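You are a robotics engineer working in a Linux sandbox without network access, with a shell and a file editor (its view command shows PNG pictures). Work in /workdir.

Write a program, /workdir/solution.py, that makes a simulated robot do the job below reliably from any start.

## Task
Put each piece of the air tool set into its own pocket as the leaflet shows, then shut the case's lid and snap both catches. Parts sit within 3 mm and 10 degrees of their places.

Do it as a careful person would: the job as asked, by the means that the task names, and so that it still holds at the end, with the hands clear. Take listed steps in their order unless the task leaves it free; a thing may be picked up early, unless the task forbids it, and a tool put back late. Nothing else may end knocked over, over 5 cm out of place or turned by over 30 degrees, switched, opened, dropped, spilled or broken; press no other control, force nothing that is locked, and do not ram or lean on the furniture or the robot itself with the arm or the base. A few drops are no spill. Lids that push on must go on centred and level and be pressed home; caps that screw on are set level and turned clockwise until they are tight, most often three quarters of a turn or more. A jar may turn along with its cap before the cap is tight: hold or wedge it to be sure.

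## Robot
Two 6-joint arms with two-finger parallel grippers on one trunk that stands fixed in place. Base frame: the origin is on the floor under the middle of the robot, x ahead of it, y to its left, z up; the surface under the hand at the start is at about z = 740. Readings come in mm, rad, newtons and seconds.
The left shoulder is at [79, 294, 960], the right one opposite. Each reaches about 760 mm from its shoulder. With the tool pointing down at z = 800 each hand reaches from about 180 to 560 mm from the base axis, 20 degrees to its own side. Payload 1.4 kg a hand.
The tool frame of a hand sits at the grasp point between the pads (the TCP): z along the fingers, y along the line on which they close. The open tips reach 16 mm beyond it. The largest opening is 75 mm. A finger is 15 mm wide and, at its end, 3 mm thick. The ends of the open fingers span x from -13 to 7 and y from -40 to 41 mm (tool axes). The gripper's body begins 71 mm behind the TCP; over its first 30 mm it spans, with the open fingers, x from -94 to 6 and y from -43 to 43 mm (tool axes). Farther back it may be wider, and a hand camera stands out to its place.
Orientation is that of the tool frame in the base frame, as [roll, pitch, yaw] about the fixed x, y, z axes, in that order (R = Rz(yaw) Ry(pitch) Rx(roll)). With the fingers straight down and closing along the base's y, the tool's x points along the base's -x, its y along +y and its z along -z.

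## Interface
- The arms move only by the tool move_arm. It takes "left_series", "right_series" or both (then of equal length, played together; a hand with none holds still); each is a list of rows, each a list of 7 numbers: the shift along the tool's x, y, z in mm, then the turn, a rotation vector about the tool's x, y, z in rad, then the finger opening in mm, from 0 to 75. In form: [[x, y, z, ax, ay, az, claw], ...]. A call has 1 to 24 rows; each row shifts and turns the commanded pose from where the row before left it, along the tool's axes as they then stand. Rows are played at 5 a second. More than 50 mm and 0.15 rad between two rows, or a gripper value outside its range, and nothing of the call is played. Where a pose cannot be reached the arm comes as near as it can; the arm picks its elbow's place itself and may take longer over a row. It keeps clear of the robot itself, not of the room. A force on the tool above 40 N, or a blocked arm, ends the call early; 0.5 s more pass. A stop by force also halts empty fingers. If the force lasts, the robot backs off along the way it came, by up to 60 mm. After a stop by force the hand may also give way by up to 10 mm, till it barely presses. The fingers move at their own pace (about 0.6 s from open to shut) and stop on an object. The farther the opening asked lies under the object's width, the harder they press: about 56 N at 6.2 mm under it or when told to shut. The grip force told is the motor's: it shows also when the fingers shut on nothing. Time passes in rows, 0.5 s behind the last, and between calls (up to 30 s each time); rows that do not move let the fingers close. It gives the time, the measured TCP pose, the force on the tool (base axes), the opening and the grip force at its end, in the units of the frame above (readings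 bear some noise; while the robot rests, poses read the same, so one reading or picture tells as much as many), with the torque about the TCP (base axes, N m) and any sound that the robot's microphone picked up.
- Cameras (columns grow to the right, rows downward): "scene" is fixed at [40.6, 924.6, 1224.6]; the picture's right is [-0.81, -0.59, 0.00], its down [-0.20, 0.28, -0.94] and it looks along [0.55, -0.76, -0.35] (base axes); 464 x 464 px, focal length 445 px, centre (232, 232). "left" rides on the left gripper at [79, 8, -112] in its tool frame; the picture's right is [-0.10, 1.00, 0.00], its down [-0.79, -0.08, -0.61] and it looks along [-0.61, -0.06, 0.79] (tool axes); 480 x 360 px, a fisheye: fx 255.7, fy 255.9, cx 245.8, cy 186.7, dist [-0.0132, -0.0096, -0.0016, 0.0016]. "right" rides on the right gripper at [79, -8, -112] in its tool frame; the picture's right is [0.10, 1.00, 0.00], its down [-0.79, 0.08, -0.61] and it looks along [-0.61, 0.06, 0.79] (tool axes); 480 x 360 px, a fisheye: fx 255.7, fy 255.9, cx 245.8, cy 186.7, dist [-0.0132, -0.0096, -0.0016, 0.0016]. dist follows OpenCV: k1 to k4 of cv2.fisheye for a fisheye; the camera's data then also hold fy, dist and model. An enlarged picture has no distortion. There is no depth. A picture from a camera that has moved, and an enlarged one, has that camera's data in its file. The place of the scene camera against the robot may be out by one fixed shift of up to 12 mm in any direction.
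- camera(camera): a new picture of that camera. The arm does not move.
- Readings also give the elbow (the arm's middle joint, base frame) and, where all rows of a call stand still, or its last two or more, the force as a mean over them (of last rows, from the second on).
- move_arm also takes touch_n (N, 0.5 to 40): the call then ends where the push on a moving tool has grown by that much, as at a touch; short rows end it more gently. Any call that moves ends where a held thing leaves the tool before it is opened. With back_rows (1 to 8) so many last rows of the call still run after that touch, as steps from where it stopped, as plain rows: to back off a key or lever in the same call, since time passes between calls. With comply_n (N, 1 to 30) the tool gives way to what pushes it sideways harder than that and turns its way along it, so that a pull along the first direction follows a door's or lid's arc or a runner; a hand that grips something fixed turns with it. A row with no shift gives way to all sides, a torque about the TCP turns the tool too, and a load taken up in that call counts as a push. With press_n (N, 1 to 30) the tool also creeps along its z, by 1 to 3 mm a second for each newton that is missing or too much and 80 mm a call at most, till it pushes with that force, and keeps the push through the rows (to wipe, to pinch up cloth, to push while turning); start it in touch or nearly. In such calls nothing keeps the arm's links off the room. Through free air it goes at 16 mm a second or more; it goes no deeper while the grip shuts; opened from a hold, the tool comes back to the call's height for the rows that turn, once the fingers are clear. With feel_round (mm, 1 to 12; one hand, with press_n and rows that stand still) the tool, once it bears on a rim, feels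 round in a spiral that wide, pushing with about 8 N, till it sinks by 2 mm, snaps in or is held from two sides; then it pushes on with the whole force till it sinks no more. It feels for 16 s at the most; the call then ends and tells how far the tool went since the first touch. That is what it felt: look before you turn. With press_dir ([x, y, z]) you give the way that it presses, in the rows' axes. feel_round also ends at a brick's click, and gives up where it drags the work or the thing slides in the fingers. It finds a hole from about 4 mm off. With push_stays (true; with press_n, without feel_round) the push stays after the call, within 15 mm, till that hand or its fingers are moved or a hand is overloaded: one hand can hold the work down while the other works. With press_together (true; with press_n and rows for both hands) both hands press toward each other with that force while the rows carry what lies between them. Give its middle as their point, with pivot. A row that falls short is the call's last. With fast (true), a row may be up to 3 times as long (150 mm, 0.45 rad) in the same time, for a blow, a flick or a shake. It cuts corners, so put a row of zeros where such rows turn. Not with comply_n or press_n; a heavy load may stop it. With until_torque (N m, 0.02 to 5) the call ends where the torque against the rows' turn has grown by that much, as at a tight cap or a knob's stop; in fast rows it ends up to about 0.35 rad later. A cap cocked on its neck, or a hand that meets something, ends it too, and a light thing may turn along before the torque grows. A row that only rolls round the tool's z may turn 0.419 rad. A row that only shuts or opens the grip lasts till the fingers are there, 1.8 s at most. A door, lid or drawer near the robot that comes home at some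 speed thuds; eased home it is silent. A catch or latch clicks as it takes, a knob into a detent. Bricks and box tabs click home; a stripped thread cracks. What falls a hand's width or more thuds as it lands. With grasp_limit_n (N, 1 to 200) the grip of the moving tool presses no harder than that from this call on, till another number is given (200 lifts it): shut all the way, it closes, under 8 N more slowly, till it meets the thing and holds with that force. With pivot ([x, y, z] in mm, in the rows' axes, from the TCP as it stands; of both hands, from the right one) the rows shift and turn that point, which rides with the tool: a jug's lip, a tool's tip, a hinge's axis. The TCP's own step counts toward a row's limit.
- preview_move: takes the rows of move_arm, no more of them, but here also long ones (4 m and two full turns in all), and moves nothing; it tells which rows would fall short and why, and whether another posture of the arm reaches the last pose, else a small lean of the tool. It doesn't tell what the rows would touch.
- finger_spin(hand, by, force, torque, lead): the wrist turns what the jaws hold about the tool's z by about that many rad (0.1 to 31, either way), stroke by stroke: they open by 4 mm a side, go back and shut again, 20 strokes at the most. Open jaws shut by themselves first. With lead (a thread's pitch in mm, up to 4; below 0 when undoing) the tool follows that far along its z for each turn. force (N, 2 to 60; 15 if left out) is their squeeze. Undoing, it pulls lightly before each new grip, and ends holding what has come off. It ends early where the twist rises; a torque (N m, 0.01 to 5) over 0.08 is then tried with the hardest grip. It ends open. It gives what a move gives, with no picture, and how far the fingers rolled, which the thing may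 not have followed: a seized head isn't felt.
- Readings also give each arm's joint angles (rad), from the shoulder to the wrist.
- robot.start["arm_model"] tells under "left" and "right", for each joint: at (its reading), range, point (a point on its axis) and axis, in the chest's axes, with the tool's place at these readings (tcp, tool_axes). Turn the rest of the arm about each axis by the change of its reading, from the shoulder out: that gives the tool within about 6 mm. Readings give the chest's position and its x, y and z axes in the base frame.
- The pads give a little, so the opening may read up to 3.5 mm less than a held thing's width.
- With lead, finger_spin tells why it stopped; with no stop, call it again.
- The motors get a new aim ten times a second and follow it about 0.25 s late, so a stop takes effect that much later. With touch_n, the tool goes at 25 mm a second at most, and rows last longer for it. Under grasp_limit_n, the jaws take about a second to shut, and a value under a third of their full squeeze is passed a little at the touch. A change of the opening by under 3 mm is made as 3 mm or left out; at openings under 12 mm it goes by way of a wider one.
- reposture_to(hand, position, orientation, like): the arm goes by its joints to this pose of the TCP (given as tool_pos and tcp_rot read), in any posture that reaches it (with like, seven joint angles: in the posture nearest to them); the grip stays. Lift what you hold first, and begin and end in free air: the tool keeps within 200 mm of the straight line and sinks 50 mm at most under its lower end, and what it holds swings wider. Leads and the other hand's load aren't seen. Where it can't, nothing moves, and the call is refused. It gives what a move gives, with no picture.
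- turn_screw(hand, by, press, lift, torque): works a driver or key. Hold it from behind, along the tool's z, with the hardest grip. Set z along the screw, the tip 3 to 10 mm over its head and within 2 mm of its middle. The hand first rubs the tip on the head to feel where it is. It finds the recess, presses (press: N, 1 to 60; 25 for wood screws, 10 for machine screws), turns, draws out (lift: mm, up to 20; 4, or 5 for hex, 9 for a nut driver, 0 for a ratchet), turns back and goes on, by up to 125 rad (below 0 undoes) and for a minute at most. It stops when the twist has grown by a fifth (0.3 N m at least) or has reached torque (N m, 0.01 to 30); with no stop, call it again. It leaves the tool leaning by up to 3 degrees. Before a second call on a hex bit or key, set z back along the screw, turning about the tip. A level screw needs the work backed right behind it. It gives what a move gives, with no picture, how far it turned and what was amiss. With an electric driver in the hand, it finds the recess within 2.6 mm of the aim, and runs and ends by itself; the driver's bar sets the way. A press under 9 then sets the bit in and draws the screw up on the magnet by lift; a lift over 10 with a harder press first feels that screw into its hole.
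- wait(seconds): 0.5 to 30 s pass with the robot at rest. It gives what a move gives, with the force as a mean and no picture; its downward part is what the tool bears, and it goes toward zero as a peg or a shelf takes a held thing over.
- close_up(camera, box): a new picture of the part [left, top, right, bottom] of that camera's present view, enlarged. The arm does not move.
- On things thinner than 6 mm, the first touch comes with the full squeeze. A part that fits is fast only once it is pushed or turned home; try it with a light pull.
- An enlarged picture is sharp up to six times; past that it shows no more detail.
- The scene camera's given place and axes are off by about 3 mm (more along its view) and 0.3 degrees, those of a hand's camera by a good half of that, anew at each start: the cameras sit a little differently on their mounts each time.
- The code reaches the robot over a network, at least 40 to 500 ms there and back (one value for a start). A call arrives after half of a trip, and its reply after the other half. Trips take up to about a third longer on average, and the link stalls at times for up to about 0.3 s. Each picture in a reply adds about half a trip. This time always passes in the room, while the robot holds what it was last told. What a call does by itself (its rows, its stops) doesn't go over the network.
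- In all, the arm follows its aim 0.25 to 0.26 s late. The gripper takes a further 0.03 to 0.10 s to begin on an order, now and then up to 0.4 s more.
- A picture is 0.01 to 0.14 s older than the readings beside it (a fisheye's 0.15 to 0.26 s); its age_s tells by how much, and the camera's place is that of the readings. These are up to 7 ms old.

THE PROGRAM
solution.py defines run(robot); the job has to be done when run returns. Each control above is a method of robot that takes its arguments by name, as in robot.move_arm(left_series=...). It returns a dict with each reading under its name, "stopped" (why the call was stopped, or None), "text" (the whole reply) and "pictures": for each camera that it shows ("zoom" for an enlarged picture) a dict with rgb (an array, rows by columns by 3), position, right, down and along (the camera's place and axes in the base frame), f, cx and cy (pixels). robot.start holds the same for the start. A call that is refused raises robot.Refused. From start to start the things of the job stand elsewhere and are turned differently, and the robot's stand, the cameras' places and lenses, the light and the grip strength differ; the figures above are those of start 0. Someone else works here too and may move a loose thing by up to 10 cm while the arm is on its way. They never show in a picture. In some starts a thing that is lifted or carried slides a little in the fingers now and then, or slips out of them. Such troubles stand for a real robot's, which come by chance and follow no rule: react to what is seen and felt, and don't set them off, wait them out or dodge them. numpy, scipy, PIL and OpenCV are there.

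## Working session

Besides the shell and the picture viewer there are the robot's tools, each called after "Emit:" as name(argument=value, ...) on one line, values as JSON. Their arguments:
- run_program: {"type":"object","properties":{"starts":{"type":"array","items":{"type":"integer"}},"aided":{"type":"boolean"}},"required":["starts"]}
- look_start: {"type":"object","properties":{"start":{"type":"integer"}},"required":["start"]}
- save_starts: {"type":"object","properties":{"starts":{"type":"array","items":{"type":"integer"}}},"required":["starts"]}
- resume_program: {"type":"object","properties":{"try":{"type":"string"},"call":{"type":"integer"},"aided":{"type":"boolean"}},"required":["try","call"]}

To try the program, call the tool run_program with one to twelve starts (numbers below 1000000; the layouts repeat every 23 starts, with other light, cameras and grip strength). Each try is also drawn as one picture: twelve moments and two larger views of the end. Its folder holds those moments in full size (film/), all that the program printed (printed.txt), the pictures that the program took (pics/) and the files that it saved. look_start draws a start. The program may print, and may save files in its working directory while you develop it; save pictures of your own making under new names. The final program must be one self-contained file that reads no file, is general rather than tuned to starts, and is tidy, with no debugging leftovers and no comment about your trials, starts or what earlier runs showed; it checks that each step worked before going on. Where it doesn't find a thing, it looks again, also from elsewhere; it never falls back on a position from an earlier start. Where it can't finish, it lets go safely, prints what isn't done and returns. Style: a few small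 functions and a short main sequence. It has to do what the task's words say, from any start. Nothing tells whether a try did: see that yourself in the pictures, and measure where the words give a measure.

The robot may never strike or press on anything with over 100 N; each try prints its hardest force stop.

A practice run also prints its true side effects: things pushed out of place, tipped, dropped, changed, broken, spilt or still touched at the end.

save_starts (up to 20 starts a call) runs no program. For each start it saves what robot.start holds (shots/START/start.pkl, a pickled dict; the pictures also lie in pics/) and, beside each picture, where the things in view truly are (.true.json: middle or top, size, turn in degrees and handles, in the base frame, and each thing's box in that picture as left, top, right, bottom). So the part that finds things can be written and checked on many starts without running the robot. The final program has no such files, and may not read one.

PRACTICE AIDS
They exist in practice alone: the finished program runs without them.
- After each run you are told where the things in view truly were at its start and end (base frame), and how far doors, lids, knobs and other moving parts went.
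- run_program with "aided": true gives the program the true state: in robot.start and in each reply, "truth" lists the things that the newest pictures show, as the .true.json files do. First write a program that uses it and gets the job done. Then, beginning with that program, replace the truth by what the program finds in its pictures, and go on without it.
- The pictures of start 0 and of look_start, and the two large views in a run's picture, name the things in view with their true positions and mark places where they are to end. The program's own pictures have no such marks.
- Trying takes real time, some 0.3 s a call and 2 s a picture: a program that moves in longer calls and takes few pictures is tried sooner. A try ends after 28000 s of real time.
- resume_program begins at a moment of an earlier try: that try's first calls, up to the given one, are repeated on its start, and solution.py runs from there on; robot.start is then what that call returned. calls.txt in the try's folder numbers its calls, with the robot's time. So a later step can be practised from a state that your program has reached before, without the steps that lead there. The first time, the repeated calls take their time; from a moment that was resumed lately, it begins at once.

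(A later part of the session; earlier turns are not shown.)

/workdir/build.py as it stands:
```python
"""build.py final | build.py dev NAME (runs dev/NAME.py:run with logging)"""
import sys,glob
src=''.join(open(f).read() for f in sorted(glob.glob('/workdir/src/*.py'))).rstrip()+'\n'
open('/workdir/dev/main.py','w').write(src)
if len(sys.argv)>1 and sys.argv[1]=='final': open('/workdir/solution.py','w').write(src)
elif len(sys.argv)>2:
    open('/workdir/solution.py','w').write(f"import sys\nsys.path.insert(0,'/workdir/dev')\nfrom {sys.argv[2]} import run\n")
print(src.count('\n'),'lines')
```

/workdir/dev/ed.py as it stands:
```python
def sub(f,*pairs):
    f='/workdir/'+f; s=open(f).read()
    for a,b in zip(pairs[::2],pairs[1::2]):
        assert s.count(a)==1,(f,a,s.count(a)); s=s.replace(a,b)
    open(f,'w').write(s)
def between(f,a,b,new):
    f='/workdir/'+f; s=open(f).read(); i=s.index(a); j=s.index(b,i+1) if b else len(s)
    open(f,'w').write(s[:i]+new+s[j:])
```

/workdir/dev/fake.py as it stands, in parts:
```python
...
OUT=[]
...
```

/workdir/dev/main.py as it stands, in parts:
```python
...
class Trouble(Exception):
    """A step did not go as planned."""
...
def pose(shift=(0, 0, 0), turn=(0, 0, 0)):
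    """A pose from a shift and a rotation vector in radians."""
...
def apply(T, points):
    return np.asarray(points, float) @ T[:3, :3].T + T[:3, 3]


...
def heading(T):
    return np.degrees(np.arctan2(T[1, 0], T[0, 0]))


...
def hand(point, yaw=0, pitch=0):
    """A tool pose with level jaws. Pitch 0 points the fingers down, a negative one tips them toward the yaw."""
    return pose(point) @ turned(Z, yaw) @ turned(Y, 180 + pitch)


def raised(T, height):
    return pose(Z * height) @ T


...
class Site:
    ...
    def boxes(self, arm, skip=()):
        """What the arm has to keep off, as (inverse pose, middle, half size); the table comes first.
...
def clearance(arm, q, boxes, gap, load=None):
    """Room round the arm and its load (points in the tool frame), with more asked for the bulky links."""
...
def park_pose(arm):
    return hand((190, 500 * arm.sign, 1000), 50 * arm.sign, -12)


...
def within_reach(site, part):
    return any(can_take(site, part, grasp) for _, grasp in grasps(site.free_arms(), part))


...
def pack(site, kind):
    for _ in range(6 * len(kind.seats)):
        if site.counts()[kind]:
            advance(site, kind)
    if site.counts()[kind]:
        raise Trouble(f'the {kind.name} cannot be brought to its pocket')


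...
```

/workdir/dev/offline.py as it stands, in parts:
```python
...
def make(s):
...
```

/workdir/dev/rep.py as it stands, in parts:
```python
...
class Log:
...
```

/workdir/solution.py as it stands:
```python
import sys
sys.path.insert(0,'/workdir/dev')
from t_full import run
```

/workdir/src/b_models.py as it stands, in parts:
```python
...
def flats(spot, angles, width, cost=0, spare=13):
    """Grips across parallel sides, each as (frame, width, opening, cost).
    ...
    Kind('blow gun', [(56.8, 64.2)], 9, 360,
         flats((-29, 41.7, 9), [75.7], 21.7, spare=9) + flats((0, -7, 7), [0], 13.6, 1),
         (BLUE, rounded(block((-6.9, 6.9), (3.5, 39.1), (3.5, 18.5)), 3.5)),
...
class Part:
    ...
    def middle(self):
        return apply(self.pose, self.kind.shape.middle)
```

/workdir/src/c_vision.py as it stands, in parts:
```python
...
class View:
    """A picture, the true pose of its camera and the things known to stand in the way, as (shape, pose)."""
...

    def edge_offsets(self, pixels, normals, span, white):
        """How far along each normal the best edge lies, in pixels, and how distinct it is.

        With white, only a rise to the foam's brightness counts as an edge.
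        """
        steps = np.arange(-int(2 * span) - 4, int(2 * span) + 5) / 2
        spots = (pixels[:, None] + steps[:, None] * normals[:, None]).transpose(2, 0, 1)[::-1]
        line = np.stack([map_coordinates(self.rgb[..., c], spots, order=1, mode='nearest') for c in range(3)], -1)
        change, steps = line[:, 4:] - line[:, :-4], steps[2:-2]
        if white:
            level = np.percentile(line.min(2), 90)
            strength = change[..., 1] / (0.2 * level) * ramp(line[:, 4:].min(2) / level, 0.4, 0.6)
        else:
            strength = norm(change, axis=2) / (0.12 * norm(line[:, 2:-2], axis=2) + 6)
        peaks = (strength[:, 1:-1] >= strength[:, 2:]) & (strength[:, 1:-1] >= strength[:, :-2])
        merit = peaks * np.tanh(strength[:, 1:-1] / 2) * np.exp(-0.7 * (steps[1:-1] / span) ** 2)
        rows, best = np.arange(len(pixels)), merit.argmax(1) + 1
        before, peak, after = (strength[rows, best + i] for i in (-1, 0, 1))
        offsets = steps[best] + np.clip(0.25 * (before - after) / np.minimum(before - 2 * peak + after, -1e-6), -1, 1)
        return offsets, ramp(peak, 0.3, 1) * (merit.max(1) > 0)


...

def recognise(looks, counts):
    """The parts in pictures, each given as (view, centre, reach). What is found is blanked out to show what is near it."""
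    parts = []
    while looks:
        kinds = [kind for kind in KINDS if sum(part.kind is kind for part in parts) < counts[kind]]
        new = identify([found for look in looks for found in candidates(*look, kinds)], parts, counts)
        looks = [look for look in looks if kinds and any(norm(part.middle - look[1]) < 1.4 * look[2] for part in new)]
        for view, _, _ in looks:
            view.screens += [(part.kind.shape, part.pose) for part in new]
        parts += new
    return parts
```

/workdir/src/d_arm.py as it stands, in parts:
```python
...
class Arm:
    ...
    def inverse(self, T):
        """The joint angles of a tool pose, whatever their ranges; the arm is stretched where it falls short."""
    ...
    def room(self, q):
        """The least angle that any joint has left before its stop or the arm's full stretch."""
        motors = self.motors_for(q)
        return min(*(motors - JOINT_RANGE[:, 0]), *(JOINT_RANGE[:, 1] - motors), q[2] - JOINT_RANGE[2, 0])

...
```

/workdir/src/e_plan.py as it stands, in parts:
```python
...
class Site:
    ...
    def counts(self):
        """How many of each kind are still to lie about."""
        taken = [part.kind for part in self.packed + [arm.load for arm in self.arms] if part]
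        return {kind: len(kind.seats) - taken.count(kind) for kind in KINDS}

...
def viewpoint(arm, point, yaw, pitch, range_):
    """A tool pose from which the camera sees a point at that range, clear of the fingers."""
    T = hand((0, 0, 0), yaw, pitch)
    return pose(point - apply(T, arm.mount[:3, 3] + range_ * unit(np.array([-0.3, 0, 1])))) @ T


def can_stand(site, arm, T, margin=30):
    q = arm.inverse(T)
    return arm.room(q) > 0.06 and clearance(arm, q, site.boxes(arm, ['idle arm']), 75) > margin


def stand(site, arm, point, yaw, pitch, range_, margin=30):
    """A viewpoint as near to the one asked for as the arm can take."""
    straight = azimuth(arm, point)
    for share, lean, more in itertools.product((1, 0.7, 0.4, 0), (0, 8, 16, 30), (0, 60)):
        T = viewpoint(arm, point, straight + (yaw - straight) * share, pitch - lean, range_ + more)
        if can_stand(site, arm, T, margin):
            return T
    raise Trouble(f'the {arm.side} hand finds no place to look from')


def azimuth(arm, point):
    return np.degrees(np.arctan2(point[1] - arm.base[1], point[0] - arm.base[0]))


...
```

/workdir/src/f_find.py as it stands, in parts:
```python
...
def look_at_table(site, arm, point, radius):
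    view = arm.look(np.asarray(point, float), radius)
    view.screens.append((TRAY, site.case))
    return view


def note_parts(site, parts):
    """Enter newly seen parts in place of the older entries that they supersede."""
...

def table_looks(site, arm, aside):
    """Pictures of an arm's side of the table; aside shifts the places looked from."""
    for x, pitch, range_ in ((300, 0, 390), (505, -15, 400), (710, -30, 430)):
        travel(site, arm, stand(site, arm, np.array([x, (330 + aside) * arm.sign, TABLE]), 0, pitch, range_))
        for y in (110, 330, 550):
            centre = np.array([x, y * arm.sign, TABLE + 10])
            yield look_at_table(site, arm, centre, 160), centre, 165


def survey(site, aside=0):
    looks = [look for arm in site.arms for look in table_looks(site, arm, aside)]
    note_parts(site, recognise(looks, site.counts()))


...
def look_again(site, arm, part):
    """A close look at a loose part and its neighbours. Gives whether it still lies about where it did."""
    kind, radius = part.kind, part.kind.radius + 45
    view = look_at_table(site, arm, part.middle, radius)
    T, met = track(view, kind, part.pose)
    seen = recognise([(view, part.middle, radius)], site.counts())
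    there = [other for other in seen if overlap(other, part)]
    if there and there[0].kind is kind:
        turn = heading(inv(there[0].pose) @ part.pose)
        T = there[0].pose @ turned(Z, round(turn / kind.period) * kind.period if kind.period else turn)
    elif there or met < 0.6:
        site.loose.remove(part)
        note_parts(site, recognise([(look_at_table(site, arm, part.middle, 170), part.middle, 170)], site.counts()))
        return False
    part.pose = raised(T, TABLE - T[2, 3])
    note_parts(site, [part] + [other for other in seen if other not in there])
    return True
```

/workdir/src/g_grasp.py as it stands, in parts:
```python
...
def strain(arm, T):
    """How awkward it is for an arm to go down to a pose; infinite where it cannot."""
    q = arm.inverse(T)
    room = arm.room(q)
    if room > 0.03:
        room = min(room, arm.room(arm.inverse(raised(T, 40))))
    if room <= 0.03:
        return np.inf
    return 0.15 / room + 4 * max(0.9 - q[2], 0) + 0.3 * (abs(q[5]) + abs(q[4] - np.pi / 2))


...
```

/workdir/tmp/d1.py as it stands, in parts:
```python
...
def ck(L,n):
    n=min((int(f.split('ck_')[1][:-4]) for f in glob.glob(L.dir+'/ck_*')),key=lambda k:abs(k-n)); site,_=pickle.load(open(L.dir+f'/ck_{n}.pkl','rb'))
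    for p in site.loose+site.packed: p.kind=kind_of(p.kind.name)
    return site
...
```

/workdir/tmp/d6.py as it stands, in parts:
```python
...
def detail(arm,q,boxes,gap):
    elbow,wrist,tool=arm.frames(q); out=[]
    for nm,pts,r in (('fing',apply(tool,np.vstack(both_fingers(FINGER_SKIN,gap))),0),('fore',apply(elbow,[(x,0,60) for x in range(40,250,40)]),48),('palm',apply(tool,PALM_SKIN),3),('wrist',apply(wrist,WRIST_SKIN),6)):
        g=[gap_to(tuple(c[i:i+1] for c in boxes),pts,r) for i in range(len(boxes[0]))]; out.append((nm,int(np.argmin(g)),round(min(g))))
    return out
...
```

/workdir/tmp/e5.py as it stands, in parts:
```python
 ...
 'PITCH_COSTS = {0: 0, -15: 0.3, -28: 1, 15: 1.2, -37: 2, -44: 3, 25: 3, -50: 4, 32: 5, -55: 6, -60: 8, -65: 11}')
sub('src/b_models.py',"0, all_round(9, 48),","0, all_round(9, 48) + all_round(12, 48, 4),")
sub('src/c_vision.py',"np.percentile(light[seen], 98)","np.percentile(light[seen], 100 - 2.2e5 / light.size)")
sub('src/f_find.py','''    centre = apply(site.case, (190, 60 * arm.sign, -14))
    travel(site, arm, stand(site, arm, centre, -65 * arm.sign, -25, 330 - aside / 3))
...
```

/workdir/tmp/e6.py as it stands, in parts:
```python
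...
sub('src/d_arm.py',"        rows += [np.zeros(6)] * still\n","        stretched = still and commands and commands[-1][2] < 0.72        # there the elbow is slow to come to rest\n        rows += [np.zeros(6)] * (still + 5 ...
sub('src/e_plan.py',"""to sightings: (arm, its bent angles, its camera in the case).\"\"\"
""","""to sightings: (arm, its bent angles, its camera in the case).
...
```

```bash
cd /workdir; cat dev/offline.py dev/ed.py dev/rep.py n py; for f in tmp/d13.py tmp/d9.py tmp/d12.py tmp/lay.py tmp/v.py tmp/d1.py tmp/d6.py; do echo "## $f"; cat $f; done; nproc; free -g
```

```text
import sys,pickle,time; sys.path[:0]=['/workdir/dev','/workdir/tmp']
import os; os.chdir('/workdir')
from main import *; import main
from lay import things
np.set_printoptions(precision=1,suppress=True,linewidth=200)
class R: pass
def kind_of(name): return next(k for k in KINDS if k.name in name)
def make(s):
    r=R(); r.start=pickle.load(open(f'/workdir/shots/{s}/start.pkl','rb'))
    site=Site([Arm(r,x) for x in('left','right')]); th=things(s)
    c=[t for t in th if t['name']=='air tool case'][0]['centre'] if s!=13 else (552,0)
    site.case=pose((c[0]-1,c[1],764))
    for t in th:
        if 'yaw' in t and 'case' not in t['name']:
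            k=kind_of(t['name']); T=turned(Z,t['yaw']+(90 if k.period!=60 else 30))
            T[:3,3]=np.r_[t['centre'][:2],740]-apply(T,k.shape.middle)*(1,1,0); site.loose.append(Part(k,T))
    site.standing=[p.middle[:2] for p in site.loose]
    for a in site.arms: a.motors=a.inverse(park_pose(a))
    return site
def sub(f,*pairs):
    f='/workdir/'+f; s=open(f).read()
    for a,b in zip(pairs[::2],pairs[1::2]):
        assert s.count(a)==1,(f,a,s.count(a)); s=s.replace(a,b)
    open(f,'w').write(s)
def between(f,a,b,new):
    f='/workdir/'+f; s=open(f).read(); i=s.index(a); j=s.index(b,i+1) if b else len(s)
    open(f,'w').write(s[:i]+new+s[j:])
"""replay helpers: L=Log('018'); v=L.view(pic)"""
import sys,glob,pickle,os; sys.path[:0]=['/workdir/dev','/workdir/tmp']
from main import *; import main
from show import montage
np.set_printoptions(precision=1,suppress=True,linewidth=200)
def kind_of(name): return next(k for k in KINDS if name in k.name or k.name in name)
def tw(T): t=twist(T); return np.r_[t[:3],np.degrees(t[3:])]
class Log:
    def __init__(s,run):
        s.dir=sorted(glob.glob(f'/workdir/runs/{run}*'),key=len)[0]; s.log=pickle.load(open(s.dir+'/log.pkl','rb'))
        s.files=sorted((f for f in glob.glob(s.dir+'/pics/*.png') if not os.path.basename(f).startswith('000')),key=lambda f:int(os.path.basename(f).split('_')[0]))
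        n=int(open(s.dir+'/notes.txt').read().split()[-1]); s.files=s.files[len(s.files)-n:]
        s.looks={e['pic']:e for e in s.log if e['kind']=='look'}
    def view(s,pic,load=False):
        e=s.looks[pic]; p=dict(e['picture']); p['rgb']=np.ascontiguousarray(cv2.imread(s.files[pic-1])[...,::-1])
        solids=PALM[:1]+[f for solid in FINGER for f in both_fingers(solid,e['gap'])]
        sc=[(Shape(*((BLACK,x) for x in solids)),e['tool'])]
        if load and e['load']: sc.append((kind_of(e['load'][0]).shape,e['tool']@e['load'][1]))
        return View(p,e['camera'],sc)
    def fits(s,pic): return [e for e in s.log if e['kind']=='fit' and e['pic']==pic]
def draw(v,items,scale=2):
    im=cv2.resize(v.picture['rgb'],None,fx=scale,fy=scale,interpolation=cv2.INTER_CUBIC)
    for shape,T,*c in items:
        pts=FOAM_EDGES[0] if shape is None else shape if isinstance(shape,np.ndarray) else shape.edges(apply(inv(T),v.eye))[0]
        for u in (v.project(apply(T,pts))+.5)*scale: 
            if abs(u).max()<5000: cv2.circle(im,tuple(int(x) for x in u),1,c[0] if c else (0,255,0),-1)
    return im
#!/bin/sh
# n RUN [from] [to] : notes without routine lines
awk -F'[][]' -v a=${2:-0} -v b=${3:-99999} '$2+0>=a && $2+0<=b && /^\[/' $(ls -d /workdir/runs/$1* | head -1)/notes.txt | grep -v -e checkpoint ${X:+-e "$X"} | sed 's/  */ /g' | cut -c1-${W:-150}
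#!/bin/sh
PYTHONPATH=$PYTHONPATH:/workdir/dev:/workdir/tmp exec python3 "$@"
## tmp/d13.py
from d1 import *
from lay import things
def unveil(v,gain):
    small=cv2.resize(v.picture['rgb'],None,fx=.25,fy=.25,interpolation=cv2.INTER_AREA)
    bg=cv2.resize(cv2.medianBlur(small,21),tuple(v.size)).astype(np.float32)
    v.rgb=np.clip(v.wood*(1+gain*(v.rgb/(bg+1)-1)),0,255).astype(np.float32)
ims=[]
for run,name in (('029_start16','elbow'),('029_start1','gauge'),('027_start16','elbow'),('029_start19','gauge'),('029_start22','tape'),('029_start21','reducer'),('029_start12','straight'),('027_start2','nipple')):
    L=Log(run); s=int(run.split('start')[1]); site=ck(L,69); k=kind_of(name)
    t=min((t for t in things(s) if name in t['name']),key=lambda t:norm(np.array(t['centre'])-apply(site.case,(170,0,0)))); P=np.array(t['centre'])
    pics=[p for p,e in L.looks.items() if e['tag']=='look_at_table'][:19]; out=[]
    for p in pics:
        v=L.view(p); v.screens.append((TRAY,site.case))
        if not v.shows(P[None],25)[0]: continue
        o=[]
        for gain in (0,1.6,2.2):
            v=L.view(p); v.screens.append((TRAY,site.case))
            if gain: unveil(v,gain)
            c=[(sc,fit(v,k.shape,T,(5,5,2,.3,.3,10))[1],norm(apply(T,k.shape.middle)-P)) for sc,_,T,_ in candidates(v,apply(site.case,(190,0,-14)),150,[k])]
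            good=max([x for x in c if x[2]<35],default=(0,0,0)); bad=max([x[0]+x[1] for x in c if x[2]>=35],default=0)
            o.append(f'{good[0]:.2f}+{good[1]:.2f}/{bad:.2f}')
        out.append(f'{p}: '+' '.join(o))
        if len(ims)<4 and p in (25,26,35,36): ims.append(cv2.resize(v.rgb.astype(np.uint8),(340,340)))
    print(run,name,' | '.join(out))
montage(ims,4)
## tmp/d9.py
from fake import *
import d1
for run,n,name in (('027_start1',334,'gauge'),('027_start22',272,'tape')):
    L=d1.Log(run); site=d1.ck(L,n); OUT.clear(); t=time.time()
    for kind in KINDS:
        for _ in range(8):
            if not site.counts()[kind]: break
            try: main.advance(site,kind)
            except Trouble as e: OUT.append(f'!!{e}'); break
    main.shut_lid(site); [main.snap(site,a,c) for a,c in zip(site.arms,CATCHES)]
    print(run,round(time.time()-t),site.drawn,*OUT)
## tmp/d12.py
from rep import *
for run in sys.argv[1:]:
    L=Log(run); prev=None; out=[]; quiet=[]
    for p,e in L.looks.items():
        if e['tag']!='see_load': continue
        k=kind_of(e['load'][0]); F=[f for f in L.fits(p) if f['name']==k.name and f['caller']=='see_load']
        first=L.looks[p-1]['load'] is None
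        if first: continue
        f=max(F,key=lambda f:f['met']); v=L.view(p); T0=e['tool']@e['load'][1]
        m0=fit(v,k.shape,T0,(.15,.15,.15,.1,.1,.1),(1,.5))[1]
        old,new=(apply(T,k.skin)-v.eye for T in (T0,f['T'])); sh=np.mean(norm(np.cross(unit(old),new),axis=1)); d=apply(f['T'],k.shape.middle)-apply(T0,k.shape.middle)
        if sh>1: out.append(f"{p}:{k.name[:3]} {m0:.2f}>{f['met']:.2f} s{sh:.1f} d{d@unit(old.mean(0)):.1f} z{d[2]:.1f} r{norm(tw(inv(T0)@f['T'])[3:]):.0f}")
        else: quiet.append(m0)
    print(run,np.percentile(quiet,[0,10,50]).round(2).tolist(),len(quiet),' | '.join(out[:14]))
## tmp/lay.py
import json,sys,glob,numpy as np,cv2,pickle
def things(s):
    th={}
    for f in glob.glob(f'shots/{s}/pics/*.true.json'):
        for t in json.load(open(f))['things']:
            th[(t['name'],tuple(t['centre']))]=t
    th=list(th.values())
    if not any(t['name']=='air tool case' for t in th):
        c=([t for t in th if 'catch' in t['name']]+[dict(name='left',centre=[0,0,0],axis=None)])[0]
        th.append(dict(name='air tool case',centre=[c['centre'][0]+106,c['centre'][1]+(-85 if 'left' in c['name'] else 85),752],size=[284,193,24],yaw=-90,foot_top_z=[0,0],ax=c['axis']))
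    return th
if __name__=='__main__':
    ims=[]
    for s in list(range(24)):
        im=np.full((700,1400,3),255,np.uint8)
        P=lambda x,y:(int(700-y),int(850-x))
        th=things(s)
        for t in th:
            if 'size' not in t: 
                cv2.circle(im,P(*t['centre'][:2]),10,(0,0,0),-1); continue
            c=np.array(t['centre'][:2]); a=np.radians(t['yaw']); R=np.array([[np.cos(a),-np.sin(a)],[np.sin(a),np.cos(a)]])
            pts=[P(*(c+R@(np.array(k)*t['size'][:2])/2)) for k in((1,1),(1,-1),(-1,-1),(-1,1))]
            cv2.polylines(im,[np.array(pts)],True,(0,0,255),3)
            cv2.putText(im,t['name'][:5],P(c[0]+15,c[1]),0,1.3,(0,0,0),3)
        case=[t for t in th if t['name']=='air tool case'][0]
        d=pickle.load(open(f'shots/{s}/start.pkl','rb'))
        print(s,len(th),case['centre'],case['yaw'],case.get('ax'),d['pictures']['scene']['position'],d['pictures']['scene']['f'],d['pictures']['left']['f'])
        for y in(300,-300): cv2.circle(im,P(60+100,y),10,(255,0,0),-1)
        cv2.putText(im,str(s),(20,60),0,2,(255,0,0),3); cv2.rectangle(im,(0,0),(1399,699),(0,0,0),2)
        ims.append(cv2.resize(im,None,fx=.25,fy=.25,interpolation=cv2.INTER_AREA))
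    cv2.imwrite('tmp/a.png',np.vstack([np.hstack(ims[i:i+4]) for i in range(0,24,4)]))
## tmp/v.py
from rep import *
# v.py run:pic,pic run:pic ...
ims=[]
for a in sys.argv[1:]:
    r,p=a.split(':'); L=Log(r)
    for i in p.split(','): ims.append(cv2.resize(L.view(int(i)).picture['rgb'],(340,340)))
montage(ims,min(4,len(ims)))
## tmp/d1.py
from rep import *
def ck(L,n):
    n=min((int(f.split('ck_')[1][:-4]) for f in glob.glob(L.dir+'/ck_*')),key=lambda k:abs(k-n)); site,_=pickle.load(open(L.dir+f'/ck_{n}.pkl','rb'))
    for p in site.loose+site.packed: p.kind=kind_of(p.kind.name)
    return site
if __name__=='__main__':
  for run,n,name,pics in (('024_start5',69,'straight',(40,41)),('024_start2',216,'nipple',(90,91,92))):
    L=Log(run); site=ck(L,n); part=[p for p in site.loose if name in p.kind.name][0]; print(part.middle,heading(part.pose))
    for pic in pics:
        v=L.view(pic); v.screens.append((TRAY,site.case)); print(pic,v.wood,v.eye)
        for s,k,T,_ in candidates(v,part.middle,part.kind.radius+45,KINDS):
            T2,m=fit(v,k.shape,T,(4,4,.2,.3,.3,10)); print('  ',k.name,round(s,2),apply(T,k.shape.middle),round(heading(T)),round(m,2),apply(T2,k.shape.middle))
        print('   logged',[(f['name'][:5],round(f['met'],2)) for f in L.fits(pic)])
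## tmp/d6.py
from d1 import *
def detail(arm,q,boxes,gap):
    elbow,wrist,tool=arm.frames(q); out=[]
    for nm,pts,r in (('fing',apply(tool,np.vstack(both_fingers(FINGER_SKIN,gap))),0),('fore',apply(elbow,[(x,0,60) for x in range(40,250,40)]),48),('palm',apply(tool,PALM_SKIN),3),('wrist',apply(wrist,WRIST_SKIN),6)):
        g=[gap_to(tuple(c[i:i+1] for c in boxes),pts,r) for i in range(len(boxes[0]))]; out.append((nm,int(np.argmin(g)),round(min(g))))
    return out
if __name__=='__main__':
  for run,n,name in (('027_start1',334,'gauge'),('027_start22',272,'tape')):
    L=Log(run); site=ck(L,n); part=[p for p in site.loose if name in p.kind.name][0]; site.loose=[part]
    for arm in site.arms:
        s=replace(site,lid=0); B=s.boxes(arm,[part,'idle arm']); R=[]
        for yaw,pitch,h in itertools.product(range(-90,91,10),range(-30,-70,-4),(9,13,16)):
            T=hand(part.middle,yaw,pitch)@pose(-PINCH); T=raised(T,740+h-apply(T,FINGER[0])[:,2].min()); q=arm.inverse(T)
            if arm.room(q)>0.03: R.append((clearance(arm,q,B,62),yaw,pitch,h,arm.room(q),arm.room(arm.inverse(raised(T,40))),q))
        R.sort(key=lambda r:-r[0])
        for r in R[:5]: print(run,arm.side,np.round(r[:6],2).tolist(),r[6].round(2).tolist(),detail(arm,r[6],B,62))
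2
               total        used        free      shared  buff/cache   available
Mem:               3           0           3           0           0           3
Swap:              0           0           0
```

View /workdir/start0/pics/000_scene.png

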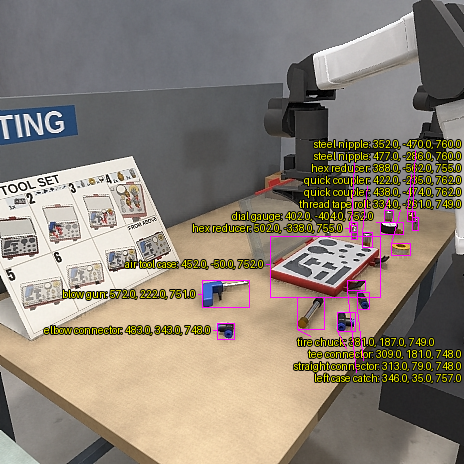

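```bash
cd /workdir; cat > tmp/e1.py <<'E'
from ed import *
sub('src/c_vision.py','''    def edge_offsets(self''','''    def unveiled(self):
        """The view with haze evened out, so that parts show through the lid."""
        view = View(self.picture, self.camera, self.screens)
        small = cv2.resize(self.picture['rgb'], None, fx=0.25, fy=0.25, interpolation=cv2.INTER_AREA)
        ground = cv2.resize(cv2.medianBlur(small, 21), self.size.tolist()).astype(np.float32) + 1
        view.rgb = np.clip(self.wood * (1 + 1.8 * (self.rgb / ground - 1)), 0, 255).astype(np.float32)
        return view

    def edge_offsets(self''',
'''def recognise(looks, counts):
    """The parts in pictures, each given as (view, centre, reach). What is found is blanked out to show what is near it."""
    parts = []
''','''def recognise(looks, counts, known=()):
    """The known parts and the others in looks, each a (view, centre, reach). A find is blanked out to show more."""
    parts = list(known)
''')
sub('src/f_find.py','''def table_looks(site''','''def take_in(site, looks):
    """Note the parts in looks, also those that only show through the open lid."""
    parts, behind = recognise(looks, site.counts()), apply(site.case, (190, 0, -14))
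    veiled = [(view.unveiled(), behind, 150) for view, centre, reach in looks if norm(centre - behind) < reach + 150]
    note_parts(site, recognise(veiled, site.counts(), parts))


def table_looks(site''',
'''    looks = [look for arm in site.arms for look in table_looks(site, arm, aside)]
    note_parts(site, recognise(looks, site.counts()))
''','''    take_in(site, [look for arm in site.arms for look in table_looks(site, arm, aside)])
''',
'''        note_parts(site, recognise([(look_at_table(site, arm, part.middle, 170), part.middle, 170)], site.counts()))
''','''        take_in(site, [(look_at_table(site, arm, part.middle, 170), part.middle, 170)])
''')
between('src/e_plan.py','def stand(site','def azimuth','''def stand(site, arm, point, yaw, pitch, range_):
    """A viewpoint as near to the one asked for as the arm can take."""
    straight = azimuth(arm, point)
    yaws = *np.linspace(yaw, straight, 4), *(straight + turn for turn in (25, -25, 50, -50))
    for margin, yaw, lean, more in itertools.product((30, 12), yaws, (0, 8, 16, 30), (0, 60, 120)):
        T = viewpoint(arm, point, yaw, pitch - lean, range_ + more)
        if can_stand(site, arm, T, margin):
            return T
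    raise Trouble(f'the {arm.side} hand finds no place to look from')


''')
sub('src/e_plan.py','def can_stand(site, arm, T, margin=30):','def can_stand(site, arm, T, margin):')
sub('src/b_models.py',"flats((0, -7, 7), [0], 13.6, 1),","flats((0, -7, 5), [0], 13.6, 1)\n         + flats((0, -7, 7), [0], 13.6, 4),")
E
./py tmp/e1.py; python3 build.py dev t_full
cat > tmp/m1.py <<'E'
from d1 import *
import glob
E=[]
for d in sorted(glob.glob('/workdir/runs/02[4-9]_start*')):
    try:
        L=Log(os.path.basename(d)); site=ck(L,69)
    except Exception as e: continue
    for a in site.arms: E.append(a.errors)
E=np.array(E); print(len(E)); np.set_printoptions(precision=2)
print(np.degrees(E[:,:6]).mean(0),np.degrees(E[:,:6]).std(0),abs(np.degrees(E[:,:6])).max(0),E[:,6:9].std(0))
pickle.dump(E,open('/workdir/tmp/errs.pkl','wb'))
E
./py tmp/m1.py
cat > tmp/m2.py <<'E'
from offline import *
for s in range(23):
    site=make(s); out=[]
    for p in site.loose:
        if not main.within_reach(site,p):
            out.append(f"{p.kind.name} {p.middle[:2].round()} c{apply(inv(site.case),p.middle)[:2].round()} h{heading(p.pose):.0f}")
    print(s,site.case[:2,3],len(site.loose),out)
E
./py tmp/m2.py
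```

```text
1576 lines
46
[ 0.1  -0.6  -0.16 -0.98  0.63  0.24] [1.34 0.27 0.42 1.64 1.07 1.38] [3.6  1.04 2.52 4.72 2.88 3.51] [0.77 0.69 2.83]
0 [451. -50.] 14 []
1 [501.  50.] 14 ['dial gauge [663. -10.] c[162. -60.] h12']
2 [451.  50.] 14 ['steel nipple [711.  31.] c[260. -19.] h176']
3 [451.   0.] 14 ['steel nipple [614. -84.] c[163. -84.] h132']
4 [500. -50.] 14 []
5 [451.   0.] 14 ['dial gauge [ 627. -111.] c[ 176. -111.] h64']
6 [401.  50.] 14 []
7 [401.  50.] 14 []
8 [451.  50.] 14 []
9 [501.   0.] 14 ['hex reducer [732. -97.] c[231. -97.] h45']
10 [450. -50.] 14 ['blow gun [638. 146.] c[188. 196.] h-134']
11 [451. 100.] 14 ['tape roll [632.  29.] c[181. -71.] h-35']
12 [450. -50.] 14 ['dial gauge [ 742. -122.] c[292. -72.] h172', 'elbow connector [626. 128.] c[176. 178.] h121', 'straight connector [681.  43.] c[231.  93.] h68']
13 [551.   0.] 14 []
14 [451.  50.] 14 ['dial gauge [639. -84.] c[ 188. -134.] h-63']
15 [451.  50.] 14 []
16 [401. -50.] 14 ['elbow connector [550. -98.] c[149. -48.] h-11']
17 [401.   0.] 14 ['tape roll [ 601. -117.] c[ 200. -117.] h143']
18 [501. -50.] 14 ['hex reducer [ 692. -203.] c[ 191. -153.] h105']
19 [551.   0.] 14 ['dial gauge [ 727. -107.] c[ 176. -107.] h71']
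20 [451. -50.] 14 ['quick coupler [649. -18.] c[198.  32.] h-136']
21 [ 500. -100.] 14 ['hex reducer [ 669. -199.] c[169. -99.] h65']
22 [501. 100.] 14 ['blow gun [663. 315.] c[162. 215.] h-112', 'tape roll [664. -25.] c[ 163. -125.] h-69']
```

```bash
cd /workdir; cat > dev/mc.py <<'E'
"""Monte-Carlo over the hard parts: mc.py SAMPLES NOISE layouts..."""
from fake import *
E=pickle.load(open('tmp/errs.pkl','rb'))
if not os.environ.get('ROUTE'): main.route=lambda site,arm,goal,margin:[goal]
def sample(s,i,noise):
    rng=np.random.default_rng(100*s+i); site=make(s); k=rng.integers(len(E)//2)
    for j,a in enumerate(site.arms): a.errors=E[2*k+j].copy(); a.motors=a.inverse(park_pose(a))
    site.case=site.case@pose((4,0,0))
    for p in site.loose: p.pose=pose((3+rng.normal(0,noise),rng.normal(0,noise/2),0))@p.pose
    return site
def hard(site,p):
    c=apply(inv(site.case),p.middle)
    return c[0]>100 and abs(c[1])<260 or min(norm((p.middle-a.base)[:2]) for a in site.arms)>600
if __name__=='__main__':
  N,noise=int(sys.argv[1]),float(sys.argv[2])
  for s in map(int,sys.argv[3:]):
    res=[]
    for i in range(N):
        site=sample(s,i,noise); OUT.clear(); t=time.time(); H=[p for p in site.loose if hard(site,p)]
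        if not H: break
        for kind in KINDS:
            for p in [p for p in site.loose if p.kind is kind and p not in H and not any(h.kind is kind for h in H)]:
                site.loose.remove(p); p.seat=kind.seats[len(kind.seats)-site.counts()[kind]]; p.pose=site.case@p.seat; site.packed.append(p)
            try: main.pack(site,kind)
            except Trouble as e: OUT.append(f'!!{e}'); break
        r=' '.join(OUT); res.append(('F:'+r.split('!!')[1][-28:]) if '!!' in r else ''.join(o[0]+o[4:] if o[:4]=='DRAW' else 'L' if o[:3]=='LID' else '' for o in OUT) or 'ok')
        if os.environ.get('V'): print(s,i,round(time.time()-t),r)
    if res: print(s,res,flush=True)
E
(time ./py dev/mc.py 5 5 0 1 2 3 4 5 6 7 8 9 10 11 12 > tmp/mc1.txt) 2>&1 | grep real & ./py dev/mc.py 5 5 13 14 15 16 17 18 19 20 21 22 > tmp/mc2.txt; wait; cat tmp/mc1.txt tmp/mc2.txt
```

```text
real	5m53.917s
1 ['LD20', 'LD20', 'LD20', 'LD20', 'LD20']
2 ['L', 'L', 'L', 'L', 'L']
3 ['L', 'L', 'L', 'L', 'L']
4 ['ok', 'ok', 'ok', 'ok', 'ok']
5 ['L', 'L', 'L', 'L', 'L']
6 ['ok', 'ok', 'ok', 'ok', 'ok']
7 ['ok', 'ok', 'ok', 'ok', 'ok']
8 ['ok', 'ok', 'ok', 'ok', 'ok']
9 ['L', 'L', 'L', 'L', 'L']
10 ['ok', 'ok', 'ok', 'ok', 'ok']
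11 ['L', 'L', 'L', 'L', 'L']
12 ['LL', 'LL', 'LL', 'LL', 'LL']Traceback (most recent call last):
  File "/workdir/dev/mc.py", line 24, in <module>
    try: main.pack(site,kind)
         ~~~~~~~~~^^^^^^^^^^^
  File "/workdir/dev/main.py", line 1534, in pack
    advance(site, kind)
    ~~~~~~~^^^^^^^^^^^^
  File "/workdir/dev/main.py", line 1527, in advance
    return fetch(site, part, grasp) and put_away(site, grasp.arm, way == 'pocket')
                                        ~~~~~~~~^^^^^^^^^^^^^^^^^^^^^^^^^^^^^^^^^^
  File "/workdir/dev/main.py", line 1471, in put_away
    insert(site, arm, option[1])
    ~~~~~~^^^^^^^^^^^^^^^^^^^^^^
  File "/workdir/dev/main.py", line 1358, in insert
    part = release(arm)
  File "/workdir/dev/main.py", line 1300, in release
    arm.line(raised(arm.tool, arm.grasp.lift + 5), 8, still=1)
    ~~~~~~~~^^^^^^^^^^^^^^^^^^^^^^^^^^^^^^^^^^^^^^^^^^^^^^^^^^
  File "/workdir/dev/main.py", line 756, in line
    return self.follow([self.inverse(blend(self.tool, T, (i + 1) / n)) for i in range(n)], pace, **options)
           ~~~~~~~~~~~^^^^^^^^^^^^^^^^^^^^^^^^^^^^^^^^^^^^^^^^^^^^^^^^^^^^^^^^^^^^^^^^^^^^^^^^^^^^^^^^^^^^^
  File "/workdir/dev/fake.py", line 15, in follow
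    assert self.room(path[-1])>-0.02,(self.side,path[-1])
           ^^^^^^^^^^^^^^^^^^^^^^^^^
AssertionError: ('right', array([0.6, 1.3, 0.4, 1.3, 1.7, 0.6]))
```

```bash
cd /workdir; sed -i 's/arm.inverse(raised(T, 40))))/arm.inverse(raised(T, 58))))/' src/g_grasp.py; python3 build.py dev t_full; ./py dev/mc.py 5 5 13 14 15 16 17 > tmp/mc1.txt & ./py dev/mc.py 5 5 18 19 20 21 22 > tmp/mc2.txt; wait; cat tmp/mc1.txt tmp/mc2.txt; W=170 ./n 029_start21 60 | tail -12; W=170 ./n 029_start1 | tail -14
```

```text
1576 lines
13 ['ok', 'ok', 'ok', 'ok', 'ok']
14 ['L', 'F:y to get at the steel nipple', 'F:y to get at the steel nipple', 'F:y to get at the steel nipple', 'L']
15 ['ok', 'ok', 'ok', 'ok', 'ok']
16 ['L', 'L', 'L', 'L', 'L']
17 ['L', 'L', 'L', 'L', 'L']
18 ['L', 'L', 'L', 'L', 'L']
19 ['L', 'L', 'F:way to get at the dial gauge', 'F:way to get at the dial gauge', 'F:way to get at the dial gauge']
20 ['L', 'L', 'L', 'L', 'L']
21 ['F:et at the straight connector', 'L', 'F:et at the straight connector', 'F:et at the straight connector', 'L']
22 ['LD20', 'L', 'L', 'L', 'L']
[69] RELOCATE pic 39 right met 1.00 [ 506.6 -109.3] -0.98
[69] >> Setback: no way to get at the straight connector.
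[71] RELOCATE pic 40 right met 1.00 [ 507. -110.2] -1.10
[71] >> Setback: no way to get at the straight connector.
[73] RELOCATE pic 41 right met 1.00 [ 506.7 -110.3] -1.06
[73] >> Setback: no way to get at the straight connector.
[75] RELOCATE pic 42 right met 1.00 [ 507.3 -109.5] -0.95
[75] >> Setback: no way to get at the straight connector.
[77] RELOCATE pic 43 right met 1.00 [ 506.6 -109.8] -0.92
[77] >> Setback: no way to get at the straight connector.
[77] Traceback (most recent call last):
[77] real 237.95 cpu 79.70 calls 77 pics 43
[459] SWING left 108.00 15 gap 49.60
[461] >> Setback: the right hand finds no place to look from.
[461] SWING left 15 108.00 gap 49.60
[490] SURVEY pic 223 (-150,) {} missing [('dial gauge', 1)]
[493] RELOCATE pic 224 left met 0.99 [510.4 79.6] 3.12
[496] SWING left 108.00 15 gap 49.60
[498] >> Setback: the right hand finds no place to look from.
[498] SWING left 15 108.00 gap 50.00
[527] SURVEY pic 242 (-150,) {} missing [('dial gauge', 1)]
[530] RELOCATE pic 243 left met 0.98 [510.5 80.1] 3.06
[533] SWING left 108.00 15 gap 49.60
[535] >> Setback: the right hand finds no place to look from.
[535] Traceback (most recent call last):
[535] real 871.78 cpu 167.73 calls 535 pics 243
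```

```bash
cd /workdir; cat > tmp/m3.py <<'E'
from mc import *
from d6 import detail
for s,i,name in ((14,1,'nipple'),(21,0,'straight'),(19,3,'gauge')):
    site=sample(s,i,5); part=max([p for p in site.loose if name in p.kind.name],key=lambda p:min(norm((p.middle-a.base)[:2]) for a in site.arms))
    print(s,name,part.middle,apply(inv(site.case),part.middle),heading(part.pose),[round(norm((part.middle-a.base)[:2])) for a in site.arms],[(p.kind.name[:5],(p.middle-part.middle)[:2].round().tolist()) for p in site.loose if 0<norm(p.middle-part.middle)<200])
    for arm in site.arms:
        s_=replace(site,lid=0 if name=='gauge' else 108); B=s_.boxes(arm,[part,'idle arm']); R=[]
        for (frame,width,opening,cost),pitch,flip in itertools.product(part.kind.grips,range(-20,-70,-2),(90,-90)):
            jaws=part.pose@frame
            T=hand(jaws[:3,3],heading(jaws)+flip,pitch)@pose(-PINCH); T=raised(T,jaws[2,3]-apply(T,FINGER[0])[:,2].min()); q=arm.inverse(T)
            if arm.room(q)>0.0: R.append((clearance(arm,q,B,opening),heading(jaws)+flip,pitch,jaws[2,3]-740,arm.room(q),width,q,opening))
        R.sort(key=lambda r:-r[0])
        for r in R[:5]: print('  ',arm.side,np.round(r[:6],2).tolist(),r[6].round(2).tolist(),detail(arm,r[6],B,r[7]))
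E
./py tmp/m3.py
```

```text
14 nipple [ 794.8 -263.8  760.5] [ 339.8 -313.8   -3.5] 159.0 [926, 736] [('quick', [-136.0, 54.0])]
   right [-0.9, -1.0, -64.0, 28.0, 0.14, 10.7] [0.07, 1.49, 0.56, -0.02, 1.64, 0.04] [('fing', 0, 28), ('fore', 0, 99), ('palm', 0, -1), ('wrist', 25, 86)]
   right [-0.9, 9.0, -64.0, 28.0, 0.12, 10.7] [0.02, 1.49, 0.54, -0.01, 1.45, -0.06] [('fing', 0, 28), ('fore', 0, 99), ('palm', 0, -1), ('wrist', 25, 90)]
   right [-6.71, 9.0, -66.0, 28.0, 0.22, 10.7] [0.02, 1.46, 0.64, -0.11, 1.45, -0.05] [('fing', 0, 28), ('fore', 0, 99), ('palm', 0, -7), ('wrist', 25, 86)]
   right [-6.71, -1.0, -66.0, 28.0, 0.23, 10.7] [0.07, 1.45, 0.65, -0.12, 1.65, 0.03] [('fing', 0, 28), ('fore', 0, 99), ('palm', 0, -7), ('wrist', 25, 82)]
   right [-6.71, 19.0, -66.0, 28.0, 0.06, 10.7] [-0.02, 1.54, 0.48, -0.0, 1.25, -0.15] [('fing', 0, 28), ('fore', 0, 99), ('palm', 0, -7), ('wrist', 25, 94)]
21 straight [691.2  85.4 748.2] [187.2 185.4 -15.8] -174.00000000000003 [667, 740] []
   left [1.08, -62.0, -56.0, 6.5, 0.04, 16.4] [0.18, 1.49, 0.47, 0.44, 0.86, -0.61] [('fing', 0, 6), ('fore', 0, 99), ('palm', 0, 1), ('wrist', 0, 99)]
   left [-0.42, -62.0, -56.0, 5.0, 0.12, 16.4] [0.16, 1.45, 0.55, 0.41, 0.85, -0.64] [('fing', 0, 5), ('fore', 0, 99), ('palm', 0, 0), ('wrist', 0, 99)]
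   left [-4.81, -62.0, -58.0, 6.5, 0.16, 16.4] [0.18, 1.45, 0.59, 0.33, 0.84, -0.6] [('fing', 0, 6), ('fore', 0, 99), ('palm', 0, -5), ('wrist', 0, 99)]
   left [-6.31, -62.0, -58.0, 5.0, 0.08, 16.4] [0.2, 1.49, 0.51, 0.35, 0.85, -0.57] [('fing', 0, 5), ('fore', 0, 99), ('palm', 0, -6), ('wrist', 6, 98)]
   left [-6.31, -62.0, -58.0, 5.0, 0.22, 16.4] [0.15, 1.42, 0.64, 0.31, 0.82, -0.62] [('fing', 0, 5), ('fore', 0, 99), ('palm', 0, -6), ('wrist', 0, 99)]
19 gauge [ 739.5 -107.2  752. ] [ 184.5 -107.2  -12. ] 71.0 [792, 706] [('steel', [-66.0, -86.0])]
   right [6.95, 31.0, -56.0, 16.0, 0.03, 50.0] [0.24, 1.5, 0.45, 0.23, 1.32, -0.17] [('fing', 6, 8), ('fore', 6, 99), ('palm', 6, 7), ('wrist', 6, 76)]
   right [5.58, 31.0, -56.0, 11.0, 0.02, 50.0] [0.24, 1.52, 0.45, 0.22, 1.32, -0.17] [('fing', 6, 7), ('fore', 6, 94), ('palm', 0, 6), ('wrist', 6, 71)]
   right [4.69, 31.0, -58.0, 16.0, 0.18, 50.0] [0.23, 1.44, 0.6, 0.1, 1.31, -0.17] [('fing', 6, 6), ('fore', 6, 94), ('palm', 0, 5), ('wrist', 6, 70)]
   right [-0.31, 31.0, -58.0, 11.0, 0.18, 50.0] [0.23, 1.46, 0.6, 0.1, 1.31, -0.17] [('fing', 6, 6), ('fore', 6, 89), ('palm', 0, 0), ('wrist', 6, 65)]
   right [-1.19, 31.0, -60.0, 16.0, 0.28, 50.0] [0.23, 1.41, 0.7, 0.0, 1.3, -0.16] [('fing', 6, 5), ('fore', 6, 88), ('palm', 0, -1), ('wrist', 6, 64)]
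```

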